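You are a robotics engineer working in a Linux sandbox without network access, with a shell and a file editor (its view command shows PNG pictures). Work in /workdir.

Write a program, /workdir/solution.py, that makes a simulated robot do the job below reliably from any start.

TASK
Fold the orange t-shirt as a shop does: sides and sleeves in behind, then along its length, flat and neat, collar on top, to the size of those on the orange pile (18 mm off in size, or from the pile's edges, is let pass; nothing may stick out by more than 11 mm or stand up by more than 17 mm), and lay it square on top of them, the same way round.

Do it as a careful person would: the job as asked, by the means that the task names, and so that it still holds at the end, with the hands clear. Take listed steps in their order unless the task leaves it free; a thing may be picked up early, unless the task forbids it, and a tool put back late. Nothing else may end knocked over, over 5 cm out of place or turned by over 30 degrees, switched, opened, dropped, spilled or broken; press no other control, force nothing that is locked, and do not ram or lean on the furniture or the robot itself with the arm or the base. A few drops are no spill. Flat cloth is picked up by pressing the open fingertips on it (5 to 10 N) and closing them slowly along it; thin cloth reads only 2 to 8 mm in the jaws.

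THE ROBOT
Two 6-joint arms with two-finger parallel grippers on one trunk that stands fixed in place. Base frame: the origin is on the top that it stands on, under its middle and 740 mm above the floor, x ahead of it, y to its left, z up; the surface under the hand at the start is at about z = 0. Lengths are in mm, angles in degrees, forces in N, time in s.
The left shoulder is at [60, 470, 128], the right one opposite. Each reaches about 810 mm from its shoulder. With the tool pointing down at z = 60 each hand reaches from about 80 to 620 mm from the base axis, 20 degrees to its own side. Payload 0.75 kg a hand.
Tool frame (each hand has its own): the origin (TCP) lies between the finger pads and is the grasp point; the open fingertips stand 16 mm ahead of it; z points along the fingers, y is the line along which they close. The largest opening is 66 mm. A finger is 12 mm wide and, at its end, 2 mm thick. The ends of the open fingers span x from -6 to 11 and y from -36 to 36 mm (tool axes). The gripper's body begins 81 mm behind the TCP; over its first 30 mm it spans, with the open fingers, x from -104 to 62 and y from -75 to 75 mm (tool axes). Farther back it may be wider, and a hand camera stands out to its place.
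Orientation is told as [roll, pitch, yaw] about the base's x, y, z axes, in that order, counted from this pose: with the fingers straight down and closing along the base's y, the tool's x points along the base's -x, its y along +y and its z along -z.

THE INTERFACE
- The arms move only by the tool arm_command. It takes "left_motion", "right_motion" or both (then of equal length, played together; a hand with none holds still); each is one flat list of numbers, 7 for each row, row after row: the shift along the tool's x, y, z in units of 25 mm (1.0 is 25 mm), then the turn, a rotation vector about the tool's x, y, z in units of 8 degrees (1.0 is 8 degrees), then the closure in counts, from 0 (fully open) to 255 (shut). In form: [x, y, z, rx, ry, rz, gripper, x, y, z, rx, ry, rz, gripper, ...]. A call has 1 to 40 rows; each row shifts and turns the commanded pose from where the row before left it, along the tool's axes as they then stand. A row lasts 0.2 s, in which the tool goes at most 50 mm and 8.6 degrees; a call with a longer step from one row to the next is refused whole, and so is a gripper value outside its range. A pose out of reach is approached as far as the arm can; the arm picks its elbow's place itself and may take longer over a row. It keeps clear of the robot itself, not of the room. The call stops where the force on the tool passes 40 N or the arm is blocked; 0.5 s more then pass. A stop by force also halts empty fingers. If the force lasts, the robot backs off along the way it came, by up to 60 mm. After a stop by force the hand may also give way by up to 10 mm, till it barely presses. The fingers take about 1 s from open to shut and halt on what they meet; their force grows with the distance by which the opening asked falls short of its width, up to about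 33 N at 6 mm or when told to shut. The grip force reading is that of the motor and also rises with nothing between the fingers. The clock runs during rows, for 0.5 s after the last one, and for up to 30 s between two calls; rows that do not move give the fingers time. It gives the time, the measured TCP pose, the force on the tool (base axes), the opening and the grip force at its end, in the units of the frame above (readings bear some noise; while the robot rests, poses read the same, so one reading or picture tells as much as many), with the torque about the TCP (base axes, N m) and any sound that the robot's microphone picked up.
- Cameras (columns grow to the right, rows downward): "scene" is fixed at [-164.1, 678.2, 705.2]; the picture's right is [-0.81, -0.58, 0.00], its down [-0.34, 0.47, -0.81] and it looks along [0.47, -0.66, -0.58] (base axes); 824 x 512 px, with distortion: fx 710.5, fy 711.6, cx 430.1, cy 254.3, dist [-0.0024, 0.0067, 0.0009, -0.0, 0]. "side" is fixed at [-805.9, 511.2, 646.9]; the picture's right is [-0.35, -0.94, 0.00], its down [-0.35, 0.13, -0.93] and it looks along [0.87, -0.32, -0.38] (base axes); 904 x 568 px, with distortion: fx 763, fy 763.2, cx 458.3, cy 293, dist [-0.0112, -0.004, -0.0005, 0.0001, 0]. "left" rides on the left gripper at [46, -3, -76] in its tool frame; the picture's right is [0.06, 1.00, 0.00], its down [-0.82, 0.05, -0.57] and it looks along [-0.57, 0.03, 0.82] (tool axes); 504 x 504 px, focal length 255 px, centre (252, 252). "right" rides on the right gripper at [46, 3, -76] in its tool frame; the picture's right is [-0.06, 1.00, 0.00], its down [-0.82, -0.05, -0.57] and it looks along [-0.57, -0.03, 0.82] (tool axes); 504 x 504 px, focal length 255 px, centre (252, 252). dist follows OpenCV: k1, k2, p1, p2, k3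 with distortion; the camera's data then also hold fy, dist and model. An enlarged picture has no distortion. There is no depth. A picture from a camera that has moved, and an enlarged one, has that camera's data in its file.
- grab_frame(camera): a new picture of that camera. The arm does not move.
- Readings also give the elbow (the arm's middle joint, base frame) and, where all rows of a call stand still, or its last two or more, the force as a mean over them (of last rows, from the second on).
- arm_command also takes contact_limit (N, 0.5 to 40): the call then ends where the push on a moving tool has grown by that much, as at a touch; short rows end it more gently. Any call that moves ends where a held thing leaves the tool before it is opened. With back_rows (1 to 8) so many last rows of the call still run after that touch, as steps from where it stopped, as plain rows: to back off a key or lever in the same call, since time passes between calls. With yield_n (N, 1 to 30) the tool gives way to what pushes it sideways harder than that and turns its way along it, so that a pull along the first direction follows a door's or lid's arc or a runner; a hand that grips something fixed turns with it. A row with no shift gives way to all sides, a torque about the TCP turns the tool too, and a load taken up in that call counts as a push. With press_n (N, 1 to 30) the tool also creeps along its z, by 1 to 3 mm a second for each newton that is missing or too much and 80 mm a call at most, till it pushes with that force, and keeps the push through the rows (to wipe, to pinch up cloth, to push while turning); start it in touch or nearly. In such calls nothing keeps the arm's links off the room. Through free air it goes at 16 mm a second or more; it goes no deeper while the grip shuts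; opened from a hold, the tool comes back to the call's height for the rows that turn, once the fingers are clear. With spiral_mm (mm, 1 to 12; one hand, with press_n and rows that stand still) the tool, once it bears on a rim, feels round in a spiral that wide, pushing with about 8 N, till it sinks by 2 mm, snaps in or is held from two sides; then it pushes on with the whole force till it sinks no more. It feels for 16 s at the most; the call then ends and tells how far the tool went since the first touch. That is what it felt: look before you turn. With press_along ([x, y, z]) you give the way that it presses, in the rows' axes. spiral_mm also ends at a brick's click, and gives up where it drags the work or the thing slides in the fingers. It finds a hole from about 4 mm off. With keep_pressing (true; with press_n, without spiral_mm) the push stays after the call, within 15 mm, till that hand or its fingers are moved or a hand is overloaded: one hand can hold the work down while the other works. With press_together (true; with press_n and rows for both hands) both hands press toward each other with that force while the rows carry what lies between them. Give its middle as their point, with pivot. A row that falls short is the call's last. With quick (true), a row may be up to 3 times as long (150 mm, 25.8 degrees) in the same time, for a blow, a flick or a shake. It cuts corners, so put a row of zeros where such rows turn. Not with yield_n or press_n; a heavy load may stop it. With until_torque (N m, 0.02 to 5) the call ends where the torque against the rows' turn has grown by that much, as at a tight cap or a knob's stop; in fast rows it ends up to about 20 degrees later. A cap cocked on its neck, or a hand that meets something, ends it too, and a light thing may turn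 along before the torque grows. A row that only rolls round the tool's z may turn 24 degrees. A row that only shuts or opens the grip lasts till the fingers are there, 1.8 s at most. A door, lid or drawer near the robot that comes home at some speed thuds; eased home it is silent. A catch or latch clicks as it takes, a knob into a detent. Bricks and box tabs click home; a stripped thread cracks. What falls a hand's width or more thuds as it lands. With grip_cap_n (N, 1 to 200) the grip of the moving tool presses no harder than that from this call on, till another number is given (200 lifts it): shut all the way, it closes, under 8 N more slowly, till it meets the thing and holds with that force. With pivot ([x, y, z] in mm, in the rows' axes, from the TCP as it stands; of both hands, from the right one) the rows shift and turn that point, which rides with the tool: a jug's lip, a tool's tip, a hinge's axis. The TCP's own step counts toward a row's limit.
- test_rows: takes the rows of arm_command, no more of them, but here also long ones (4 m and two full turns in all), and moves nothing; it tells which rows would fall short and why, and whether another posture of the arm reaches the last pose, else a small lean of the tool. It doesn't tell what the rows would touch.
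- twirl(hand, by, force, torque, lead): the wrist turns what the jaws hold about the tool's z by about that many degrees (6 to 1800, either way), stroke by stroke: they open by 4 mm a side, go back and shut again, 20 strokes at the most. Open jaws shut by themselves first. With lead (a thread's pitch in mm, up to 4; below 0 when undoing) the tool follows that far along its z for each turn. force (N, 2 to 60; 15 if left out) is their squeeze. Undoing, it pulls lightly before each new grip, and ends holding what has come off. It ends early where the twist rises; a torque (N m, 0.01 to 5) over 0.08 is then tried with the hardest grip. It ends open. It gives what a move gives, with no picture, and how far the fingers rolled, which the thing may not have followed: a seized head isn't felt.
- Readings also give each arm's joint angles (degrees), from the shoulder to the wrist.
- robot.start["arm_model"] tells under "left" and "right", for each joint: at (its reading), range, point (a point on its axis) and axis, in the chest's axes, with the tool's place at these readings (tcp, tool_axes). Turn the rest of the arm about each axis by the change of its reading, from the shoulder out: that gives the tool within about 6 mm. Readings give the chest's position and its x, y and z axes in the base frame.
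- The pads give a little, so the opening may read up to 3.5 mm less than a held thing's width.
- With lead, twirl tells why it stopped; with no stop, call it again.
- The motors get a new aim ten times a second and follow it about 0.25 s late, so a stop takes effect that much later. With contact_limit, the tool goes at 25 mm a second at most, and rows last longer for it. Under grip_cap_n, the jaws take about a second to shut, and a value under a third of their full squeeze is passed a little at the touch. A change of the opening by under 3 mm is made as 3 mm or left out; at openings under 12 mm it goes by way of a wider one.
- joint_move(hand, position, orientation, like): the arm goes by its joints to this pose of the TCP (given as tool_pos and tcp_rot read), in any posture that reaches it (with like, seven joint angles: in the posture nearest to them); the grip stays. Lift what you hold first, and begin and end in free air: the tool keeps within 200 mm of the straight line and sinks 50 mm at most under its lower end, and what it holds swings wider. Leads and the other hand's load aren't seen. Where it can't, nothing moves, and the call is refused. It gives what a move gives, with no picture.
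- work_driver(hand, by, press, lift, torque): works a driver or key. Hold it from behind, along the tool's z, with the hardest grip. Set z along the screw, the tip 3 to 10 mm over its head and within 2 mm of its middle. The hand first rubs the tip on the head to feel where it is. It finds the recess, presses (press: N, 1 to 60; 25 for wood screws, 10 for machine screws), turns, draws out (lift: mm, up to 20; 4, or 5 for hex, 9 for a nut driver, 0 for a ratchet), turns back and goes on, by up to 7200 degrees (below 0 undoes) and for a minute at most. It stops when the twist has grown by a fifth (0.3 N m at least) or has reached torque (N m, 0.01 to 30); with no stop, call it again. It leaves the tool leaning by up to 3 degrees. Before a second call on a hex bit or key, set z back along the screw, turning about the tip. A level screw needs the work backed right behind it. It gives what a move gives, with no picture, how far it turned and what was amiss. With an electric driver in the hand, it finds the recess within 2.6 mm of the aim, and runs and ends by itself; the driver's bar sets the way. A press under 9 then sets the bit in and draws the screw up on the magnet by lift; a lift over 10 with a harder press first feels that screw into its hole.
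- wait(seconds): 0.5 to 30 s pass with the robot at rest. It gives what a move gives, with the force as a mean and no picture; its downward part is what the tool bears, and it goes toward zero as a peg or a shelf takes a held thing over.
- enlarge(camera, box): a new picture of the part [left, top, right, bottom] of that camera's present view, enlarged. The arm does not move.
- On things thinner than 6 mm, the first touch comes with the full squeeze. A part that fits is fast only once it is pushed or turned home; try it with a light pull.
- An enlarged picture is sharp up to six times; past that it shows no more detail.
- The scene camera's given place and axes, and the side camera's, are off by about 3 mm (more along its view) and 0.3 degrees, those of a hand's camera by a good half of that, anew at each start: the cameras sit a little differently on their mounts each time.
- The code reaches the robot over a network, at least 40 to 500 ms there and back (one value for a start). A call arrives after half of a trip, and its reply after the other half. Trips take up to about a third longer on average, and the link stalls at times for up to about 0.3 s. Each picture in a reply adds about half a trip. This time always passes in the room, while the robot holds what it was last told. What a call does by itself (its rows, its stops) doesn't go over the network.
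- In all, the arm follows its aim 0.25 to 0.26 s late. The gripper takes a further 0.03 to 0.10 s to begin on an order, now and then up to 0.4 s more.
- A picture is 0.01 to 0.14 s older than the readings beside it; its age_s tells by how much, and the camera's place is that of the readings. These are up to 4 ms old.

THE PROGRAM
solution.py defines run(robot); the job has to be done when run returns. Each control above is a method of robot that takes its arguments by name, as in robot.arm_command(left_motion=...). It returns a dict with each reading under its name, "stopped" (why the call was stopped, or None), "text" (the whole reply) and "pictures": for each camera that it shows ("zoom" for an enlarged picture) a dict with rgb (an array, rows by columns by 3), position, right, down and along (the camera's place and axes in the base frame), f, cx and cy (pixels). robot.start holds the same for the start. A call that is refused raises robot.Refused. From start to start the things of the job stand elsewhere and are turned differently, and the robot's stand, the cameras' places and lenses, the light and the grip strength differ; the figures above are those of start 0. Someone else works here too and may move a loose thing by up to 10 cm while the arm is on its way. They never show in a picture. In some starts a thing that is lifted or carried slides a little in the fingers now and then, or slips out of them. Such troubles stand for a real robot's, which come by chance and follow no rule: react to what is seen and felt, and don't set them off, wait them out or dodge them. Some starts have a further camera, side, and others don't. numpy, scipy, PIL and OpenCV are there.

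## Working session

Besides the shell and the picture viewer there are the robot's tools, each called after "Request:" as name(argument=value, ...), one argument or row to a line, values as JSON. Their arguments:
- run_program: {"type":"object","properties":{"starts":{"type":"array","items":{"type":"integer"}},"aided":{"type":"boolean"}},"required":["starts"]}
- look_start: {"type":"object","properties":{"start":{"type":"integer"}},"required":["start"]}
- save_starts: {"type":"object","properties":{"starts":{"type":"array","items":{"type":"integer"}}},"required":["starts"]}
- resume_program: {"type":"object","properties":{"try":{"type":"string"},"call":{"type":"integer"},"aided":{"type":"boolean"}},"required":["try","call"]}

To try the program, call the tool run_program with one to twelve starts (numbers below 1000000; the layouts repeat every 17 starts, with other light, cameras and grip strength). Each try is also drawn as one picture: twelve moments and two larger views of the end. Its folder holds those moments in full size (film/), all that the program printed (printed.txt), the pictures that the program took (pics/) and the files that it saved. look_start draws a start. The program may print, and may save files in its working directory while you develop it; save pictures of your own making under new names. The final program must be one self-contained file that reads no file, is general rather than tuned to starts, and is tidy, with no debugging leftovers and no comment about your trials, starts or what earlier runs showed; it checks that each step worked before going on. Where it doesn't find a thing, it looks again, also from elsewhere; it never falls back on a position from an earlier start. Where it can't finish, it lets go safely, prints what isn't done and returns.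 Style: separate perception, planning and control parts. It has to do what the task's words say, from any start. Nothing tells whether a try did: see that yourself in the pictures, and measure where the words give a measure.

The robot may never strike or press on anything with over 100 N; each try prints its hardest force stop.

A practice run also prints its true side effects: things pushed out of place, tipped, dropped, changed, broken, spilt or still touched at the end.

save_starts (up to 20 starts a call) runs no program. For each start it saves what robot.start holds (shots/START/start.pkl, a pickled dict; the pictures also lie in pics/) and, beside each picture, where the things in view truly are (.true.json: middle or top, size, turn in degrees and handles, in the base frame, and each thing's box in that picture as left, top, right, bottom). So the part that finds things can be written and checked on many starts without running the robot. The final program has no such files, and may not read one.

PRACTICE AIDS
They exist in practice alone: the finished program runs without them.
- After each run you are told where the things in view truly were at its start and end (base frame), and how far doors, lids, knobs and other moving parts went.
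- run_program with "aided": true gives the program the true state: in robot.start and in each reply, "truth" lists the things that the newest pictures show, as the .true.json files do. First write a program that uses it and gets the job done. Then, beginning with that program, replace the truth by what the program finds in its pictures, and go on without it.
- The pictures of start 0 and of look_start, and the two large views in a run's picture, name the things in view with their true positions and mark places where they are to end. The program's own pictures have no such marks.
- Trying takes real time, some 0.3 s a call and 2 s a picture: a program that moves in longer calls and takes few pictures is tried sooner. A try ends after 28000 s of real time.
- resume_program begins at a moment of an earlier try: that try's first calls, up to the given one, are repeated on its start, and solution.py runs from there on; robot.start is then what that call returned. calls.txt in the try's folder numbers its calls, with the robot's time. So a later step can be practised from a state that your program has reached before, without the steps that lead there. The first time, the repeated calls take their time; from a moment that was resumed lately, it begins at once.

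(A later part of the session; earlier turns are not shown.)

View /tmp/a.png

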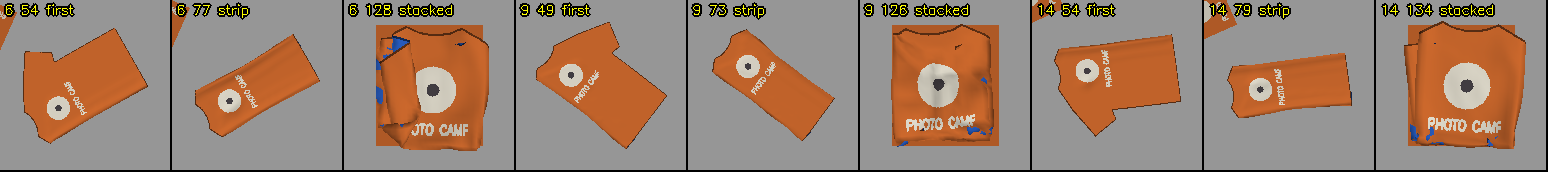

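```bash
cd /workdir; wc -l src/*.py dev/*.py dev/sim/*.py; cat src/80_job.py
```

```text
    24 src/00_head.py
   190 src/10_geometry.py
   205 src/20_camera.py
    80 src/30_map.py
   124 src/35_pile.py
   195 src/40_shirt.py
    72 src/45_folded.py
   273 src/50_armplan.py
   129 src/52_routes.py
   227 src/55_site.py
   102 src/57_moves.py
   121 src/70_rig.py
   138 src/75_skills.py
   291 src/80_job.py
    69 dev/ba.py
    48 dev/common.py
    30 dev/dry5.py
    48 dev/dry6.py
    26 dev/e1.py
    30 dev/e2.py
    33 dev/e3.py
    11 dev/e4.py
   263 dev/e5.py
    19 dev/e6.py
    46 dev/e7.py
    17 dev/env.py
    34 dev/fake.py
    40 dev/fit1.py
    22 dev/kin.py
    45 dev/lib0.py
    26 dev/ortho.py
    20 dev/pinches.py
    31 dev/rec.py
     9 dev/recog.py
    12 dev/sheet.py
    22 dev/states.py
    14 dev/surv.py
    28 dev/tops.py
     7 dev/variants.py
    20 dev/zoom.py
   129 dev/sim/cloth.py
   176 dev/sim/jit.py
    31 dev/sim/job.py
   131 dev/sim/kernels.py
    18 dev/sim/lab.py
    19 dev/sim/replay.py
    95 dev/sim/robot.py
     7 dev/sim/t1.py
     5 dev/sim/t2.py
    15 dev/sim/t3.py
     9 dev/sim/t4.py
  3776 total


# =============================================================================
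# The job
# =============================================================================

WHOLE_TABLE = at_height(np.mgrid[-20:800:80, -600:601:80].reshape(2, -1).T, 0.0)
MIDDLE = np.array([330.0, 0.0])              # of the table that both hands reach


class Job:
    """The steps of the job, each checked before the next."""

    def __init__(self, robot):
        self.rig = Rig(robot)
        self.hands = Handler(self.rig)
        self.reach = Reach()
        self.random = np.random.default_rng(1)
        self.pile = self.home = self.site = self.top = None
        self.missed = []                     # places where a pinch caught nothing

    # ----- looking -----

    def survey(self):
        """Calibrate, and find the table, the pile and the shirt."""
        rig, used, views = self.rig, {hand: [] for hand in HANDS}, []
        fixed = [View(name, picture, rig.calibration) for name, picture in rig.robot.start["pictures"].items() if name not in HANDS]
        for _ in range(3):
            views += self.hands.look_at(WHOLE_TABLE, 3, used=used)
            found = find_pile_and_shirt(views)
            if found is None:
                continue
            close = self.hands.look_at(np.vstack([spots_around(found[1], 20.0, 30.0, 30.0), spots_around([found[0]], 150.0, 35.0)]),
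                                       3, used=used)
            views += close
            agreement = calibrate(rig.calibration, views[-14:] + fixed)
            trace("calib", 100 * agreement); rig.robot.extra['cal'] = rig.calibration.values
            found = find_pile_and_shirt(views[-12:])
            pile = measure_pile(views[-12:], found[0]) if found and agreement > 0.5 else None
            if pile is not None:
                self.pile = self.home = replace(pile, length=PACKET_LENGTH, width=PACKET_WIDTH)
                self.site = Site(find_table(views), self.pile, self.reach)
                self.top = TopView(close, pile=self.pile)
                trace("pile", pile.centre, bearing(pile.ahead), pile.length, pile.width, pile.height); rig.robot.extra['pile'] = vars(self.pile)
                return
        raise Trouble("the shirt and the pile were not found")

    def inspect(self, places, tag, z=3.0):
        """Look at the shirt, which should be at these places, till all its outline is seen."""
        used = {hand: [] for hand in HANDS}
        views = self.hands.look_at(spots_around(places, 70.0, 0.0, 55.0), 2, used=used)
        for _ in range(3):
            self.top = TopView(views, z=z, pile=self.pile)
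            unseen = self.top.unseen_rim(self.pile) if self.top.mask.sum() > 2000 else WHOLE_TABLE
            if len(unseen) < 40:
                break
            views += self.hands.look_at(spots_around(unseen, 130.0), 1, used=used)
        trace("inspect", tag, len(views)); truth()
        if self.top.mask.sum() < 2000:
            raise Trouble("the shirt isn't seen")

    def locate_pile(self, near, height=40.0, rounds=2):
        """Look at the pile, which should be near a place; returns it as measured."""
        used, views = {hand: [] for hand in HANDS}, []
        for margin in (150.0, 200.0, 280.0):
            views += self.hands.look_at(spots_around([near], margin, height), rounds, used=used)
            pile = measure_pile(views, near, height)
            if pile is not None:
                self.pile = replace(pile, length=PACKET_LENGTH, width=PACKET_WIDTH)
                trace("pileat", pile.centre, bearing(pile.ahead), pile.length, pile.width, pile.height, len(views)); truth()
                return pile
        raise Trouble("the pile isn't seen")

    def recover(self, trouble, places):
        """Put down what is held after a step has failed, and look at the shirt anew."""
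        trace("trouble", trouble)
        tips = [self.rig.tip(hand) for hand in self.hands.holding]
        self.missed += [self.rig.tip(hand) for hand in self.hands.holding if self.rig.gap(hand) < 0.8 and self.rig.tip(hand)[2] < 30.0]
        self.hands.put_down(MIDDLE)
        self.inspect(places if all(tip[2] < 60.0 for tip in tips) else spots_around([MIDDLE], 250.0), "trouble")

    def cloth_places(self):
        return self.top.grid.points()[self.top.mask][::150]

    def doubt(self, points):
        """A cost for pinching again where a pinch has caught nothing."""
        return 12.0 * sum(norm(points - place).min() < 35.0 for place in self.missed)

    # ----- spreading -----

    def tip_pinch(self, top, place, pointing):
        closing = bearing(pointing) + 90.0
        return Pinch(fingers_fit(top, place - 14.0 * pointing, closing, OPENING), closing, 90.0)

    def pinch_alone(self, hand, top, pinch):
        options = pinch.options(hand)
        if not options:
            raise Trouble("the cloth is out of reach")
        _, tilt, spin = (part[0] for part in options[0])
        point = fingers_fit(top, pinch.point[:2], spin + 90.0, OPENING, 24.0)
        axes = leaned(tilt, spin)
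        self.hands.pinch({hand: (point - TIP * axes[:, 2], axes)})

    def pinch_a_corner(self):
        """Pinch a corner of the heap that stands well out; returns the hand that has it."""
        outline = Outline.of(self.top)
        sharp, pointing = outline.sharpness()
        score = 0.5 * sharp + norm(outline.points - outline.points.mean(0)) - 1000 * ~outline.real
        options = []
        for k in np.nonzero(score == ndimage.maximum_filter1d(score, 15, mode="wrap"))[0]:
            pinch = self.tip_pinch(self.top, outline.points[k], pointing[k])
            cost = 15 * self.site.crowding(pinch.point[None], 45.0, 25.0) + 10 * self.doubt(pinch.point[None]) + self.random.uniform(0, 25)
            options += [(score[k] - cost - 6 * pinch.cost(hand), hand, pinch) for hand in HANDS]
        _, hand, pinch = max(options, key=lambda option: option[0])
        self.pinch_alone(hand, self.top, pinch)
        return hand

    def draw_out(self, hand):
        """Let the cloth hang from one hand, draw it out on the table and pinch its far end with the other."""
        line = self.site.for_drawing_out(hand)
        tip, start = self.hands.start_of(hand)
        end = at_height(line.point(490.0, 0.0), 75.0)
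        routes, _ = laying_routes({hand: tip}, {hand: end}, line.ahead, 555.0, run_up=-65.0)
        turns = ease(np.linspace(0, 1.6, len(routes[hand]))) * wrap(bearing(end - SHOULDER[hand]) - start[1]) * 0.7
        paths, cost = plan_carry(routes, {hand: start}, turns)
        trace("draw", hand, line.centre, bearing(line.ahead), cost)
        self.hands.carry(paths, speed=48.0)
        other = OTHER[hand]
        views = self.hands.look_at(spots_around(line.point(np.arange(0, 200, 40.0), 0.0), 90.0), hands=[other])
        top = TopView(views, pile=self.pile); trace("tail", len(views)); truth()
        if top.mask.sum() < 500:
            raise Trouble("the cloth's end isn't seen")
        outline = Outline.of(top)
        sharp, pointing = outline.sharpness()
        k = (norm(outline.points - self.rig.tip(hand)[:2]) + 0.15 * sharp - 1000 * ~outline.real).argmax()
        self.pinch_alone(other, top, self.tip_pinch(top, outline.points[k], pointing[k]))
        return norm(self.rig.tip("left") - self.rig.tip("right"))

    def shake_out(self):
        """Find two far corners of the cloth by letting it hang, and lay it out by them."""
        hand = self.pinch_a_corner()
        span = self.draw_out(hand)
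        for count in range(3):
            trace("span", span)
            if span > (V['span0'] if count == 0 else V['span1']):
                break
            self.hands.let_go([hand])
            self.rig.travel({hand: parked(hand)})
            hand = OTHER[hand]
            span = self.draw_out(hand)
        tips, starts = ({hand: self.hands.start_of(hand)[k] for hand in HANDS} for k in (0, 1))
        frame = self.site.for_shaking_out(span)
        across = left_of(frame.ahead) * np.sign(frame.ahead[0]) * (span / 2 + TAUT)
        ends = {hand: self.site.above(frame.centre + SIDE[hand] * across, 10.0) for hand in HANDS}
        routes, turns = laying_routes(tips, ends, frame.ahead, 360.0, 25.0)
        paths, cost = plan_carry(routes, starts, turns)
        trace("shake", span, frame.centre, bearing(frame.ahead), cost)
        self.hands.carry(paths, speed=45.0)
        self.hands.let_go()
        self.inspect(np.vstack([frame.point(-depth, np.linspace(-1, 1, 9) * (span / 2 - 0.4 * depth)) for depth in (0, 100, 200, 300)]), "shake")

    def lay_out(self, grasps, tried):
        """Lay the shirt out by the best of these grasps that hasn't been tried too often; returns its hold, or None."""
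        options = []
        for grasp, hand in itertools.product(grasps, HANDS):
            goal, cost = self.site.placements.best(self.site.laying_cost(grasp.hold, hand))
            cost += self.site.grasp_cost(grasp, hand) + self.doubt(grasp.points) + 45.0 * (grasp.hold is BY_SLEEVES)
            if tried.count(grasp.hold) < (3 if grasp.hold is BY_HEM else 2):
                options.append((cost, grasp, hand, goal))
        trace("options", [(round(min(o[0], 999)), o[1].hold is BY_HEM, o[2][0]) for o in options])
        for cost, grasp, hand, goal in sorted(options, key=lambda option: option[0])[:4]:
            paths = plan_lay_in_frame(grasp, hand, goal) if cost < 120.0 else None
            if paths:
                kind = 'hem' if grasp.hold is BY_HEM else 'sleeve'
                trace("lay", kind, hand, grasp.points, goal.centre, bearing(goal.ahead))
                tried.append(grasp.hold)
                self.hands.lay(paths, kind, grasp.hold.way @ goal.axes())
                self.inspect(goal.point(*np.vstack([PATTERN.points[::10], 0.5 * PATTERN.points[::20]]).T), kind)
                return True
        return False

    # ----- folding -----

    def fold_first_side(self, strip):
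        """Fold one side of the flat shirt in behind; returns the strip to expect and that side, or None if the arms can't."""
        site, options = self.site, []
        grasps = [side_grasp(self.top, strip, side, V['first_allow']) for side in (1, -1)]
        for grasp, hand in itertools.product(grasps, HANDS):
            cost = site.grasp_cost(grasp, hand) + self.doubt(grasp.points)
            goal, laying = site.placements.best(site.laying_cost(grasp.hold, hand))
            options.append((cost + laying + V['relay'], grasp, hand, replace(goal, width=strip.width)))
            options.append((cost + site.tucking_cost(grasp.hold, hand)[site.placements.nearest(strip)], grasp, hand, strip))
        trace("first options", [(round(min(o[0], 999)), int(o[1].hold.way[1]), o[2][0], o[3] is strip) for o in options])
        for cost, grasp, hand, goal in sorted(options, key=lambda option: option[0])[:3]:
            if cost < 80.0:
                paths = plan_tuck(grasp, hand, strip) if goal is strip else plan_lay_in_frame(grasp, hand, goal)
                if paths:
                    trace("first", goal is strip, hand, grasp.hold.way[1], grasp.points, goal.centre, bearing(goal.ahead))
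                    self.hands.lay(paths, 'side', grasp.hold.way @ goal.axes())
                    self.inspect(goal.point(*PATTERN.points[::10].T), "first", 6.0)
                    return goal, int(grasp.hold.way[1])
        return None

    def fold_second_side(self, expected, done):
        """Fold the other side in behind, parallel to the first; returns the strip, or None if a fold is amiss."""
        for _ in range(3):
            strip = measure_half_folded(self.top, expected, done, PACKET_WIDTH)
            if strip is None:
                return None
            grasp = side_grasp(self.top, strip, -done, V['second_allow'])
            hands = sorted(HANDS, key=lambda hand: self.site.grasp_cost(grasp, hand))
            paths = plan_tuck(grasp, hands[0], strip) or plan_tuck(grasp, hands[1], strip)
            if paths is None:
                return None
            try:
                trace("second", hands[0], grasp.points, strip.centre, bearing(strip.ahead))
                self.hands.lay(paths, 'side', grasp.hold.way @ strip.axes())
            except Trouble as trouble:
                self.recover(trouble, strip.point(*PATTERN.points[::10].T))
                continue
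            self.inspect(strip.covering(), "strip", 9.0)
            return measure_strip(self.top, strip)
        return None

    def make_strip(self):
        """Spread the shirt and fold both its sides in behind; returns the strip that is left."""
        tried = []
        while self.rig.reading["time_s"] < V['time']:
            try:
                seen = Sighting(self.top)
                trace("seen", "collar" * bool(seen.collar), "hem" * bool(seen.hem), seen.hem and seen.hem.width, "up" * seen.face_up, "flat" * seen.flat)
                folded = self.fold_first_side(strip_to_be(seen)) if seen.flat and seen.face_up and tried.count(None) < 3 else None
                if folded:
                    tried.append(None)
                    strip = self.fold_second_side(*folded)
                    if strip is not None:
                        return strip
                elif not self.lay_out(spreading_grasps(seen), tried):
                    tried = []
                    self.shake_out()
            except Trouble as trouble:
                self.recover(trouble, self.cloth_places())
        raise Trouble("the shirt could not be spread and folded")

    # ----- stacking -----

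    def fetch_pile(self, strip):
        """Slide the pile to where both hands reach over it."""
        self.locate_pile(self.pile.centre)
        if self.pile.offset_from(self.home)[0] > 45.0:
            self.home = self.pile
        site = Site(self.site.table, self.pile, self.reach)
        goal = site.staging(replace(strip, length=strip.length + 20.0, width=strip.width + 20.0))
        for _ in range(3):
            plan = plan_drag(self.pile, goal) if self.pile.offset_from(goal)[0] > 25.0 else None
            if plan is None:
                return
            self.hands.drag(*plan)
            self.locate_pile(goal.centre)

    def return_pile(self):
        """Push the pile back to where it was."""
        for _ in range(8):
            distance, angle = self.pile.offset_from(self.home)
            plan = plan_push(self.site, self.pile, self.home) if distance > 22.0 else None
            if plan is None:
                break
            self.hands.push(*plan[:2])
            self.locate_pile(plan[2], 62.0, 1)
        distance, angle = self.pile.offset_from(self.home)
        trace("home", distance, angle)

    def stack(self, strip):
        """Fold the strip along its length as it is laid on the pile."""
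        grasp = waist_grasp(self.top, strip)
        paths = plan_stacking(grasp, self.site.on_left, strip, self.pile)
        if paths is None:
            raise Trouble("the hands can't carry the shirt to the pile")
        trace("stack", grasp.points, strip.centre, bearing(strip.ahead), self.pile.centre, bearing(self.pile.ahead))
        self.hands.lay(paths, 'waist', -self.pile.ahead)
        before = self.pile
        seen = self.locate_pile(self.pile.centre, 62.0)
        trace("stacked", before.local(seen.centre), seen.offset_from(before)[1], seen.length, seen.width, seen.height)

    def run(self):
        self.survey()
        strip = self.make_strip()
        self.fetch_pile(strip)
        self.stack(strip)
        self.return_pile()
        self.rig.travel({hand: parked(hand) for hand in HANDS})
```

```bash
cd /workdir; cat src/75_skills.py; cat dev/e6.py
```

```text
class Handler:
    """What the hands can do with cloth: look at it, pinch it, carry it and let it go."""
    HOVER = 18.0
    PINCH_PRESS, FIRM_PRESS = (5.0, 17.0), (8.0, 18.0)       # the least and the most force, as the motors tell it

    def __init__(self, rig):
        self.rig = rig
        self.lookouts = Lookouts(rig.calibration)
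        self.holding = set()

    def look_at(self, points, rounds=1, hands=HANDS, used=None):
        """Pictures of these points, from places that differ."""
        rig, seen, views = self.rig, np.zeros(len(points)), []
        used = {hand: [] for hand in hands} if used is None else used
        for _ in range(rounds):
            goals = {}
            for hand in hands:
                joints, seen = self.lookouts.choose(hand, points, seen, rig.joints(hand), used[hand])
                used[hand].append(joints)
                goals[hand] = forward(hand, joints)
            rig.travel(goals, closure={hand: OPEN for hand in hands}, rest=1)
            views += [rig.look(hand) for hand in hands]
        return views

    def start_of(self, hand):
        """A hand's fingertips, and its tilt and spin, from which its next path begins."""
        tcp, axes = self.rig.target(hand)
        return tcp + TIP * axes[:, 2], tilt_and_spin(axes)

    def aim_error(self, hand, pose):
        return pose[0] + TIP * pose[1][:, 2] - self.rig.tip(hand)

    def press(self, poses, opening, limits):
        """Set the open fingertips down on the cloth in these poses, and press."""
        rig = self.rig
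        goals = {hand: (tcp + 55.0 * UP, axes) for hand, (tcp, axes) in poses.items()}
        for hand in set(HANDS) - set(poses) - self.holding:
            goals[hand] = parked(hand)
        rig.travel(goals, closure={hand: closure_for(opening) for hand in poses})
        rig.follow({hand: straight_path(rig.target(hand), (tcp + self.HOVER * UP, axes)) for hand, (tcp, axes) in poses.items()},
                   speed=25.0)
        unloaded = {hand: rig.lift(hand) for hand in poses}
        rig.shift({hand: self.aim_error(hand, pose) + pressing_offset(hand, *pose) for hand, pose in poses.items()}, speed=10.0)
        for _ in range(4):
            force = {hand: rig.lift(hand) - unloaded[hand] for hand in poses}
            amends = {hand: np.clip((force[hand] - np.mean(limits)) / 2.5, -3.5, 6.0) * UP
                      for hand in poses if not limits[0] < force[hand] < limits[1]}
            if not amends:
                break
            rig.shift(amends, speed=10.0, rest=1)
        return force

    def drag(self, hand, path):
        """Slide the pile along under the open fingertips."""
        self.press({hand: (path.tcp[0], path.axes[0])}, FULL_OPENING, self.FIRM_PRESS)
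        depth = self.rig.target(hand)[0][2] - path.tcp[0, 2]
        self.rig.follow({hand: Path(path.tcp + depth * UP, path.axes)}, speed=24.0, turning=6.0, press_n=8.0)
        trace("dragged", self.aim_error(hand, (path.tcp[-1], path.axes[-1])), self.rig.lift(hand))
        self.rig.shift({hand: 60.0 * UP}, speed=25.0)

    def push(self, hand, path):
        """Push the pile along by its foot, with the open fingertips just above the table."""
        rig, start = self.rig, (path.tcp[0], path.axes[0])
        rig.travel({hand: (start[0] + 85.0 * UP, start[1]), OTHER[hand]: parked(OTHER[hand])}, closure={hand: OPEN})
        rig.follow({hand: straight_path(rig.target(hand), (start[0] + 6.0 * UP, start[1]))}, speed=25.0)
        sag = (self.aim_error(hand, start) + 6.0 * UP) * UP
        rig.follow({hand: straight_path(rig.target(hand)) + Path(path.tcp + sag, path.axes)}, speed=22.0, turning=6.0)
        trace("pushed", sag, self.aim_error(hand, (path.tcp[-1], path.axes[-1])))
        tcp, axes = rig.target(hand)
        back = tcp - 22.0 * unit(axes[:, 2] * [1, 1, 0]) + 10.0 * UP
        rig.follow({hand: straight_path((tcp, axes), (back, axes), (back + 85.0 * UP, axes))}, speed=25.0)

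    def pinch(self, poses):
        """Pinch up the cloth in these poses; raises Trouble if a hand stays empty."""
        force = self.press(poses, OPENING, self.PINCH_PRESS)
        self.rig.fingers({hand: SHUT for hand in poses})
        self.holding |= set(poses)
        trace("pinched", *[x for h in poses for x in (h, self.aim_error(h, poses[h]), self.rig.gap(h), tilt_and_spin(poses[h][1])[0], force[h])])
        self.check_hold()

    def check_hold(self):
        empty = {hand for hand in self.holding if self.rig.gap(hand) < 0.8}
        if empty:
            raise Trouble("the %s hand holds no cloth" % min(empty))

    def carry(self, paths, speed=40.0):
        done = self.rig.follow(paths, speed=speed)
        self.check_hold()
        if not done:
            raise Trouble("the arms were stopped on their way")

    def lay(self, paths, kind, way):
        """Pinch the cloth at the start of these paths, carry it along them and let it go at their end."""
        self.pinch({hand: (path.tcp[0], path.axes[0]) for hand, path in paths.items()})
        self.carry(paths, V[kind + '_speed'])
        if kind in ('side', 'waist'):
            self.rig.shift({hand: self.aim_error(hand, (path.tcp[-1], path.axes[-1])) - V[kind + '_sink'] * UP for hand, path in paths.items()},
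                           speed=10.0, rest=1)
        trace("placed", *[x for h, p in paths.items() for x in (h, self.rig.tip(h), self.aim_error(h, (p.tcp[-1], p.axes[-1])), tilt_and_spin(p.axes[-1])[0], self.rig.lift(h))])
        self.let_go(stroke=way * V[kind + '_stroke'], opening=V[kind + '_open'])

    def let_go(self, hands=None, stroke=np.zeros(2), opening=OPENING + 3.0):
        """Open the fingers, draw them off the cloth along a vector, and rise."""
        hands = list(self.holding if hands is None else hands)
        if hands:
            self.rig.fingers({hand: closure_for(opening) for hand in hands}, rows=3)
            self.holding -= set(hands)
            paths = {}
            for hand in hands:
                tip, (tilt, spin) = self.start_of(hand)
                route = tip + at_height(np.outer([0.0, 0.5, 1.0, 1.0, 1.0], stroke), np.array([0.0, 1.0, 3.0, 35.0, 70.0]))
                paths[hand] = carry_path(hand, route, spin, tilt, wish=tilt)[0]
            self.rig.follow(paths, speed=25.0)

    def put_down(self, place):
        """Lower whatever the hands still hold towards a free place, and let it go."""
        for hand in sorted(self.holding, key=self.rig.gap):
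            tip, (tilt, spin) = self.start_of(hand)
            if tip[2] > 110.0 and self.rig.gap(hand) >= 0.8:
                end = at_height(place + [0.0, SIDE[hand] * 110.0], 70.0)
                self.rig.follow({hand: carry_path(hand, np.linspace(tip, end, 15), spin, tilt)[0]}, speed=35.0)
            self.let_go([hand])
            if tip[2] > 110.0:
                self.rig.travel({hand: parked(hand)})


def pressing_offset(hand, tcp, axes):
    """Where to aim from a place on the table so that the soft arm, which slides outward, presses on that place."""
    lean = np.sqrt(max(1 - axes[2, 2] ** 2, 0.0))
    touch = 1.6 + lean * (11.0 if axes[2, 0] < 0 else 6.0)
    return at_height(-2.5 * unit((tcp - SHOULDER[hand])[:2]), touch - 3.5)


def parked(hand):
    """A pose on the hand's own side, out of the other one's way."""
    return np.array([330.0, SIDE[hand] * 450.0, 260.0]), TOOL_DOWN

BASE=dict(flat_hem=300.,time=420.,span0=505.,span1=472.,clear=30.,relay=3.,disc_tol=45.,stray_tol=25.,width_tol=50.,first_allow=9.,second_allow=9.,shoulder_in=17.,hem_in=12.,
          tuck_in=160.,tuck_up=165.,tuck_out=0.,waist=-5.,waist_w=58.,waist_end=15.,peel=0.8,
          sleeve_taut=4.,sleeve_z=12.,sleeve_run=60.,sleeve_lean=0.,sleeve_speed=45.,sleeve_stroke=0.,sleeve_open=36.,
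          hem_taut=4.,hem_z=12.,hem_run=60.,hem_lean=30.,hem_speed=45.,hem_stroke=20.,hem_open=30.,
          side_taut=4.,side_z=14.,side_run=45.,side_lean=0.,side_speed=40.,side_stroke=0.,side_open=30.,side_sink=0.,
          waist_taut=2.,waist_z=22.,waist_run=40.,waist_lean=0.,waist_speed=36.,waist_stroke=0.,waist_open=30.,waist_sink=0.)
def experiment(rec):
    global trace, truth, V
    trace=rec.note
    def truth():
        for t in rec.truth or []:
            if t['name']=='orange t-shirt': rec.note('truth',np.array(t['own_corners']+[t['neck']]),100*t['lies_open'],t['top_z'])
            elif t['name'].startswith('folded'): rec.note('ptruth',np.array(t['centre']),t['yaw']+90)
    key=round(float(np.sum(np.array(rec.start['pictures']['scene']['position'])*[1,7,31])),1)
    V={**BASE,**VARIANTS.get(key,{})}; trace(VARIANTS.get(key))
    job=Job(rec)
    try: job.run()
    except Trouble as t: trace('gave up',t); print('gave up',t); job.hands.put_down(MIDDLE)
```

```bash
cd /workdir; cat src/00_head.py src/10_geometry.py src/30_map.py src/35_pile.py
```

```text
"""Spread a crumpled t-shirt, fold it as a shop does and lay it square on the pile.

Lengths are in mm and angles in degrees, in the robot's base frame; the table is z = 0.
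The parts are: geometry, perception, planning, control, and the job that ties them together.
"""
import itertools
from dataclasses import dataclass, replace
from functools import cache

import cv2
import numpy as np
from scipy import ndimage
from scipy.spatial import cKDTree
from scipy.spatial.transform import Rotation

HANDS = ("left", "right")
SIDE = {"left": 1.0, "right": -1.0}
OTHER = {"left": "right", "right": "left"}
UP = np.array([0.0, 0.0, 1.0])


class Trouble(Exception):
    """A step could not be done."""


# =============================================================================
# Geometry
# =============================================================================

SHOULDER = {"left": np.array([60.0, 470.0, 128.0]), "right": np.array([60.0, -470.0, 128.0])}
UPPER_ARM, FOREARM, HAND_LENGTH, ARM_KINK = 305.9, 300.0, 200.0, 11.31
JOINT_LOW = np.array([-74.0, -98.0, 24.0, -165.0, 8.0, -168.0])
JOINT_HIGH = np.array([74.0, 66.0, 165.0, 165.0, 120.0, 168.0])
TIP = 16.0                                   # the fingertips stand this far ahead of the TCP
TOOL_DOWN = np.diag([-1.0, 1.0, -1.0])


def norm(v):
    return np.linalg.norm(v, axis=-1)


def dot(a, b):
    return np.sum(a * b, -1)


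def unit(v):
    v = np.asarray(v, float)
    return v / np.maximum(norm(v), 1e-9)[..., None]


def heading(degrees):
    angle = np.radians(degrees)
    return np.stack([np.cos(angle), np.sin(angle)], -1)


def bearing(v):
    v = np.asarray(v, float)
    return np.degrees(np.arctan2(v[..., 1], v[..., 0]))


def wrap(degrees):
    return (degrees + 180.0) % 360.0 - 180.0


def left_of(v):
    return np.stack([-v[..., 1], v[..., 0]], -1)


def at_height(xy, z):
    xy = np.asarray(xy, float)
    return np.concatenate([xy[..., :2], np.broadcast_to(z, xy.shape[:-1])[..., None]], -1)


def turn(axis, degrees):
    """Rotation matrices about the x (0), y (1) or z (2) axis."""
    angle = np.radians(np.asarray(degrees, float))
    i, j = (axis + 1) % 3, (axis + 2) % 3
    matrix = np.zeros(angle.shape + (3, 3))
    matrix[..., axis, axis] = 1.0
    matrix[..., i, i] = matrix[..., j, j] = np.cos(angle)
    matrix[..., j, i] = np.sin(angle)
    matrix[..., i, j] = -np.sin(angle)
    return matrix


def from_rotvec(degrees):
    return Rotation.from_rotvec(np.radians(degrees)).as_matrix()


def to_rotvec(matrix):
    return np.degrees(Rotation.from_matrix(matrix).as_rotvec())


def tool_axes(pointing, closing):
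    """Tool axes (as columns) with the fingers along `pointing`, closing along `closing`."""
    z = unit(pointing)
    y = unit(closing - z * np.sum(z * closing, -1, keepdims=True))
    z = np.broadcast_to(z, y.shape)
    return np.stack([np.cross(y, z), y, z], -1)


def arm_points(hand, joints):
    """Elbow, wrist, TCP and tool axes for these joint angles."""
    q = np.moveaxis(np.asarray(joints, float), -1, 0)
    base = turn(2, q[0])
    elbow = SHOULDER[hand] + UPPER_ARM * (base @ turn(1, q[1] + ARM_KINK))[..., 2]
    forearm = base @ turn(1, q[1] + q[2])
    wrist = elbow + FOREARM * forearm[..., 2]
    axes = forearm @ turn(2, q[3]) @ turn(1, q[4]) @ turn(2, q[5])
    return elbow, wrist, wrist + HAND_LENGTH * axes[..., 2], axes


def forward(hand, joints):
    return arm_points(hand, joints)[2:]


def inverse(hand, tcp, axes):
    """Joint angles for a tool pose, elbow up; out of reach the elbow comes out straight."""
    wrist = tcp - HAND_LENGTH * axes[..., 2] - SHOULDER[hand]
    reach = np.clip(norm(wrist), 20.0, UPPER_ARM + FOREARM)
    slope = np.degrees(np.arctan2(norm(wrist[..., :2]), wrist[..., 2]))

    def corner(near, far):
        cosine = (near ** 2 + reach ** 2 - far ** 2) / (2 * near * reach)
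        return np.degrees(np.arccos(np.clip(cosine, -1, 1)))

    upper, lower = slope - corner(UPPER_ARM, FOREARM), slope + corner(FOREARM, UPPER_ARM)
    swing = bearing(wrist)
    m = np.swapaxes(turn(2, swing) @ turn(1, lower), -1, -2) @ axes
    return np.stack([swing, upper - ARM_KINK, lower - upper + ARM_KINK,
                     np.degrees(np.arctan2(m[..., 1, 2], m[..., 0, 2])),
                     np.degrees(np.arccos(np.clip(m[..., 2, 2], -1, 1))),
                     np.degrees(np.arctan2(m[..., 2, 1], -m[..., 2, 0]))], -1)


def nearest_joints(hand, tcp, axes):
    """Joint angles that come as near to a tool pose as the arm can."""
    wrist = tcp - HAND_LENGTH * axes[..., 2] - SHOULDER[hand]
    excess = np.maximum(norm(wrist) - (UPPER_ARM + FOREARM - 3.0), 0.0)
    return np.clip(inverse(hand, tcp - unit(wrist) * excess[..., None], axes), JOINT_LOW - 2.0, JOINT_HIGH + 2.0)


def joint_slack(joints):
    """How far the tightest joint is from its end; negative where the pose can't be had."""
    return np.minimum(joints - JOINT_LOW, JOINT_HIGH - joints).min(-1)


def ease(share):
    share = np.clip(share, 0.0, 1.0)
    return share * share * (3 - 2 * share)


def depth_inside(polygon, points):
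    """Signed distance of points from the sides of a convex, anticlockwise polygon."""
    inward = left_of(unit(np.roll(polygon, -1, 0) - polygon))
    return (np.asarray(points)[..., :2] @ inward.T - np.sum(polygon * inward, -1)).min(-1)


def resample(line, count):
    """Evenly spaced points along a polyline."""
    line = np.asarray(line, float)
    run = np.r_[0.0, np.cumsum(norm(np.diff(line, axis=0)))]
    stops = np.linspace(0.0, run[-1], count)
    return np.column_stack([np.interp(stops, run, column) for column in line.T])


def spots_around(points, margin, z=0.0, step=45.0):
    """A raster of spots that covers these places and a margin round them."""
    points = np.asarray(points, float).reshape(-1, np.shape(points)[-1])[:, :2]
    low, high = points.min(0) - margin, points.max(0) + margin
    spots = np.mgrid[low[0]:high[0] + step:step, low[1]:high[1] + step:step].reshape(2, -1).T
    return at_height(spots[cKDTree(points).query(spots)[0] <= margin], z)


@dataclass
class Box:
    """A rectangle on the table; `ahead` is the unit vector along its length."""
    centre: np.ndarray
    ahead: np.ndarray
    length: float
    width: float

    def point(self, along, across):
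        along, across = np.asarray(along, float), np.asarray(across, float)
        return self.centre + along[..., None] * self.ahead + across[..., None] * left_of(self.ahead)

    def axes(self):
        return np.array([self.ahead, left_of(self.ahead)])

    def local(self, points):
        return (np.asarray(points)[..., :2] - self.centre) @ self.axes().T

    def corners(self, margin=0.0):
        return self.point(np.array([1, -1, -1, 1]) * (self.length / 2 + margin),
                          np.array([1, 1, -1, -1]) * (self.width / 2 + margin))


    def covering(self, step=50.0):
        """A raster of places on the rectangle."""
        along, across = (np.linspace(-size / 2, size / 2, int(size / step) + 2) for size in (self.length, self.width))
        return self.point(*np.meshgrid(along, across)).reshape(-1, 2)

    def gap(self, other):
        """The room between two rectangles, or between arrays of them; negative where they overlap."""
        gaps = []
        for axis in (self.ahead, left_of(self.ahead), other.ahead, left_of(other.ahead)):
            spans = (np.abs(dot(box.ahead, axis)) * box.length + np.abs(dot(left_of(box.ahead), axis)) * box.width
                     for box in (self, other))
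            gaps.append(np.abs(dot(other.centre - self.centre, axis)) - sum(spans) / 2)
        return np.max(gaps, 0)

    def offset_from(self, other):
        """The distance between two rectangles' middles, and the angle from the other to this one."""
        return norm(self.centre - other.centre), wrap(bearing(self.ahead) - bearing(other.ahead))

# =============================================================================
# Perception: the cloth from above
# =============================================================================

TABLE_GRID = Grid((-250.0, -700.0), (850.0, 700.0), 2.0)
# The part of a hand camera's picture that the open fingers leave free.
CLEAR_OF_FINGERS = np.array([(2, 2), (501, 2), (501, 218), (337, 184), (324, 228), (398, 450), (398, 501),
                             (96, 501), (96, 450), (181, 222), (174, 189), (2, 228)], np.int32)
HAND_WINDOW = cv2.fillPoly(np.zeros((504, 504), np.uint8), [CLEAR_OF_FINGERS], 1)


class TopView:
    """Several views merged on a horizontal plane: where there is cloth, and what it looks like."""

    def __init__(self, views, grid=TABLE_GRID, z=3.0, pile=None):
        self.grid, self.views = grid, views
        points = at_height(grid.points(), z)
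        self.rgb = np.zeros(grid.shape + (3,), np.uint8)
        self.detail, cloth, bare = np.zeros((3,) + grid.shape, np.float32)
        self.seen = np.zeros(grid.shape, bool)
        for view in views:
            orange, usable = is_orange(view.rgb), usable_pixels(view, pile)
            pixels = view.project(points).astype(np.float32)
            layers = np.dstack([orange & usable, ~orange & ~is_dark(view.rgb) & usable, usable]).astype(np.float32)
            is_cloth, is_bare, is_seen = np.moveaxis(cv2.remap(layers, pixels, None, cv2.INTER_LINEAR), -1, 0)
            sight = view.position - points
            detail = view.focal[0] * sight[..., 2] ** 2 / norm(sight) ** 3 * (is_seen > 0.5)
            detail *= np.where(is_cloth + is_bare > 0.5, 1.0, 0.3)
            cloth += is_cloth * detail ** 2
            bare += is_bare * detail ** 2
            better = detail > self.detail
            self.rgb[better] = cv2.remap(view.rgb, pixels, None, cv2.INTER_LINEAR)[better]
            self.detail[better] = detail[better]
        self.seen = self.detail > 0
        self.orange = cloth > 1.5 * bare
        self.cloth = ndimage.binary_fill_holes(grid.morph(self.orange, cv2.MORPH_CLOSE, 3))
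        self.mask = largest_patch(self.cloth)

    def unseen_rim(self, pile):
        """The places next to the cloth that no view shows, but for those that the pile hides."""
        places = self.grid.points()[self.grid.morph(self.mask, cv2.MORPH_DILATE, 8) & ~self.seen & ~self.mask]
        return places[(depth_inside(pile.corners(45.0), places) < 0) & (norm(places) > 70.0)]


def usable_pixels(view, pile):
    """The pixels of a view that neither the fingers nor the pile fill."""
    usable = HAND_WINDOW.copy() if view.name in HANDS and view.whole else np.ones(view.rgb.shape[:2], np.uint8)
    if pile is not None:
        solid = np.concatenate([at_height(pile.corners(14), z) for z in (0.0, 44.0)])
        if ((solid - view.position) @ view.axes[:, 2] > 20).all():
            cv2.fillConvexPoly(usable, cv2.convexHull(view.project(solid).astype(np.int32)), 0)
    return usable > 0


def largest_patch(mask):
    labels, count = ndimage.label(mask)
    return labels == 1 + np.bincount(labels.ravel())[1:].argmax() if count else mask



def find_table(views):
    """The table top as a convex, anticlockwise polygon: what has the colour of the ground before the robot."""
    grid = Grid((-350.0, -850.0), (1000.0, 850.0), 6.0)
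    x, y = np.moveaxis(grid.points(), -1, 0)
    before_robot = (x > 80) & (x < 450) & (np.abs(y) < 350)
    votes, seen = np.zeros(grid.shape), np.zeros(grid.shape)
    for view in views:
        rgb = view.top_down(cv2.GaussianBlur(view.rgb, (0, 0), 1.2), grid, 0.0)
        free = HAND_WINDOW & ~cv2.dilate(is_orange(view.rgb).astype(np.uint8), np.ones((7, 7), np.uint8))
        free = view.top_down(free * 255, grid, 0.0) > 250
        sample = free & before_robot & ~is_dark(rgb)
        if sample.sum() > 500:
            shade = np.log(rgb + 4.0).mean(-1)
            tint = np.log(rgb + 4.0) - shade[..., None]
            votes += free & (norm(tint - np.median(tint[sample], 0)) < 0.045) & (np.abs(shade - np.median(shade[sample])) < 0.55)
            seen += free
    top = largest_patch(grid.morph(votes > 0.55 * seen, cv2.MORPH_OPEN, 20))
    hull = cv2.convexHull(grid.points()[top].astype(np.float32))
    return cv2.approxPolyDP(hull, 10.0, True)[:, 0].astype(float)


# =============================================================================
# Perception: the print and the pile
# =============================================================================

DISC_RADIUS = 47.0                           # the print: a pale disc with a dark eye ...
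TEXT_BELOW_DISC, TEXT_SIZE = 80.0, (26.0, 150.0)   # ... and a line of text on the side away from the collar


def find_disc(rgb, grid):
    """Where a top-down picture shows the printed disc most clearly: its middle and a score up to 1."""
    orange, value = is_orange(rgb), rgb.max(-1).astype(np.float32)
    if not orange.any():
        return None, 0.0
    pale = ~orange & (value > 0.8 * np.median(value[orange]))
    reach = int((DISC_RADIUS + 18) / grid.step)
    radius = norm(np.stack(np.mgrid[-reach:reach + 1, -reach:reach + 1], -1)) * grid.step

    def share(mask, inner, outer):
        ring = ((radius >= inner) & (radius < outer)).astype(np.float32)
        return cv2.filter2D(mask.astype(np.float32), -1, ring / ring.sum(), borderType=cv2.BORDER_CONSTANT)

    score = (share(pale, 20, DISC_RADIUS) * share(orange, DISC_RADIUS, DISC_RADIUS + 16)
             * (0.3 + 0.7 * share(~pale, 0, 12)))
    best = np.unravel_index(score.argmax(), grid.shape)
    return grid.to_table(best[::-1]), float(score[best])


def print_direction(rgb, grid, disc):
    """The unit vector from the text to the disc, which points at the collar, and how clear the text is."""
    orange = is_orange(rgb)
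    pale = (~orange & (rgb.max(-1) > 0.8 * np.median(rgb.max(-1)[orange]))).astype(np.float32)
    angles = np.arange(0.0, 360.0, 1.0)
    ahead = heading(angles)[:, None, None]

    def band(mask, first, last):
        down = np.arange(first, last + 1, 3.0)[:, None, None]
        across = np.linspace(-0.5, 0.5, 40)[:, None] * TEXT_SIZE[1]
        return grid.sample(mask, disc - down * ahead + across * left_of(ahead)).mean((1, 2))

    near, far = TEXT_BELOW_DISC - TEXT_SIZE[0] / 2, TEXT_BELOW_DISC + TEXT_SIZE[0] / 2
    score = band(pale, near, far) * band(orange, near - 14, near - 2) * (0.5 + 0.5 * band(orange, far + 2, far + 8))
    score = ndimage.gaussian_filter1d(score, 2.0, mode="wrap")
    return heading(angles[score.argmax()]), float(score.max())


@dataclass
class Pile(Box):
    """The top shirt of the pile; `ahead` points at its collar."""
    height: float = 0.0


def measure_pile(views, near, height=40.0):
    """The folded shirt that lies uppermost near a place, from its print and its outline; None if it isn't seen."""
    grid = Grid(near - 230.0, near + 230.0, 1.5)
    sightings = []
    for view in views:
        disc, score = find_disc(view.top_down(view.rgb, grid, height), grid)
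        if score > 0.55:
            sight = at_height(disc, height) - view.position
            sightings.append((view, unit(sight), view.focal[0] * sight[2] ** 2 / norm(sight) ** 3))
    if not sightings:
        return None
    seen, rays, weights = (list(part) for part in zip(*sightings))
    rays, weights, origins = np.array(rays), np.array(weights) ** 2, np.array([view.position for view in seen])
    across_ray = np.eye(3) - rays[:, :, None] * rays[:, None]
    trust = weights / weights.max()
    for _ in range(6):
        prior = np.diag([0.0, 0.0, 0.01])
        middle = np.linalg.solve(np.einsum("n,nij->ij", trust, across_ray) + prior,
                                 np.einsum("n,nij,nj->i", trust, across_ray, origins) + prior[2] * height)
        miss = norm(np.einsum("nij,nj->ni", across_ray, middle - origins))
        trust = weights / weights.max() / (1 + (miss / 3.0) ** 2)
    best = [seen[k] for k in np.argsort(-trust)[:5]]
    directions = [print_direction(view.top_down(view.rgb, grid, middle[2]), grid, middle[:2]) for view in best]
    ahead = unit(sum(direction * score ** 2 for direction, score in directions))
    pile = Pile(middle[:2], ahead, 0.0, 0.0, middle[2])
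    slants = np.array([edge_lines(view, pile)[1:, 1] for view in best])
    if np.isfinite(slants).any():
        pile.ahead = heading(bearing(ahead) + 0.6 * np.nanmedian(slants))
    reaches = np.fmin.reduce([edge_lines(view, pile)[:, 0] for view in best])
    if np.isnan(reaches).any():
        reaches = np.fmin.reduce([edge_lines(view, pile)[:, 0] for view in seen])
    if np.isnan(reaches).any():
        return None
    pile.centre = pile.point((reaches[0] - reaches[1]) / 2, (reaches[2] - reaches[3]) / 2)
    pile.length, pile.width = reaches.reshape(2, 2).sum(1)
    return pile


def edge_lines(view, pile):
    """The cloth's edges ahead of, behind, left and right of the pile's middle: how far out, and how slanted."""
    grid = Grid(pile.centre - 200.0, pile.centre + 200.0, 1.0)
    rgb = view.top_down(view.rgb, grid, pile.height - 10.0)
    orange = is_orange(rgb)
    bare = ~orange & (rgb.max(-1) > 42) & (view.top_down(usable_pixels(view, None) * np.uint8(255), grid, pile.height - 10.0) > 250)
    out, aside = np.arange(175.0, 80.0, -1.0), np.linspace(-75.0, 75.0, 31)
    lines = np.full((4, 2), np.nan)
    for line, way in zip(lines, (pile.ahead, -pile.ahead, left_of(pile.ahead), -left_of(pile.ahead))):
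        spots = pile.centre + out[:, None, None] * way + aside[:, None] * left_of(way)
        edge = (grid.sample(orange, spots) > 0.5).argmax(0)
        clear = (edge > 5) & (grid.sample(bare, spots)[edge - 5, np.arange(len(aside))] > 0.5)
        if clear.sum() > 15:
            line[:] = np.percentile(out[edge[clear]], 90), -np.degrees(np.polyfit(aside[clear], out[edge[clear]], 1)[0])
    return lines


def find_pile_and_shirt(views):
    """The middle of the pile (the squarest patch of cloth with the print on it) and the places that the rest covers."""
    grid = Grid((-250.0, -750.0), (900.0, 750.0), 3.0)
    top = TopView(views, grid, 25.0)
    labels, count = ndimage.label(grid.morph(top.cloth, cv2.MORPH_OPEN, 9))
    patches = [labels == label for label in range(1, count + 1) if np.sum(labels == label) * grid.step ** 2 > 8000]

    def pile_likeness(patch):
        _, sides, _ = cv2.minAreaRect(np.argwhere(patch).astype(np.float32))
        near = grid.morph(patch, cv2.MORPH_DILATE, 20)
        return patch.sum() / np.prod(sides) + find_disc(top.rgb * near[..., None], grid)[1]

    if len(patches) < 2:
        return None
    patches.sort(key=pile_likeness)
    return grid.points()[patches[-1]].mean(0), grid.points()[max(patches[:-1], key=np.sum)]
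```

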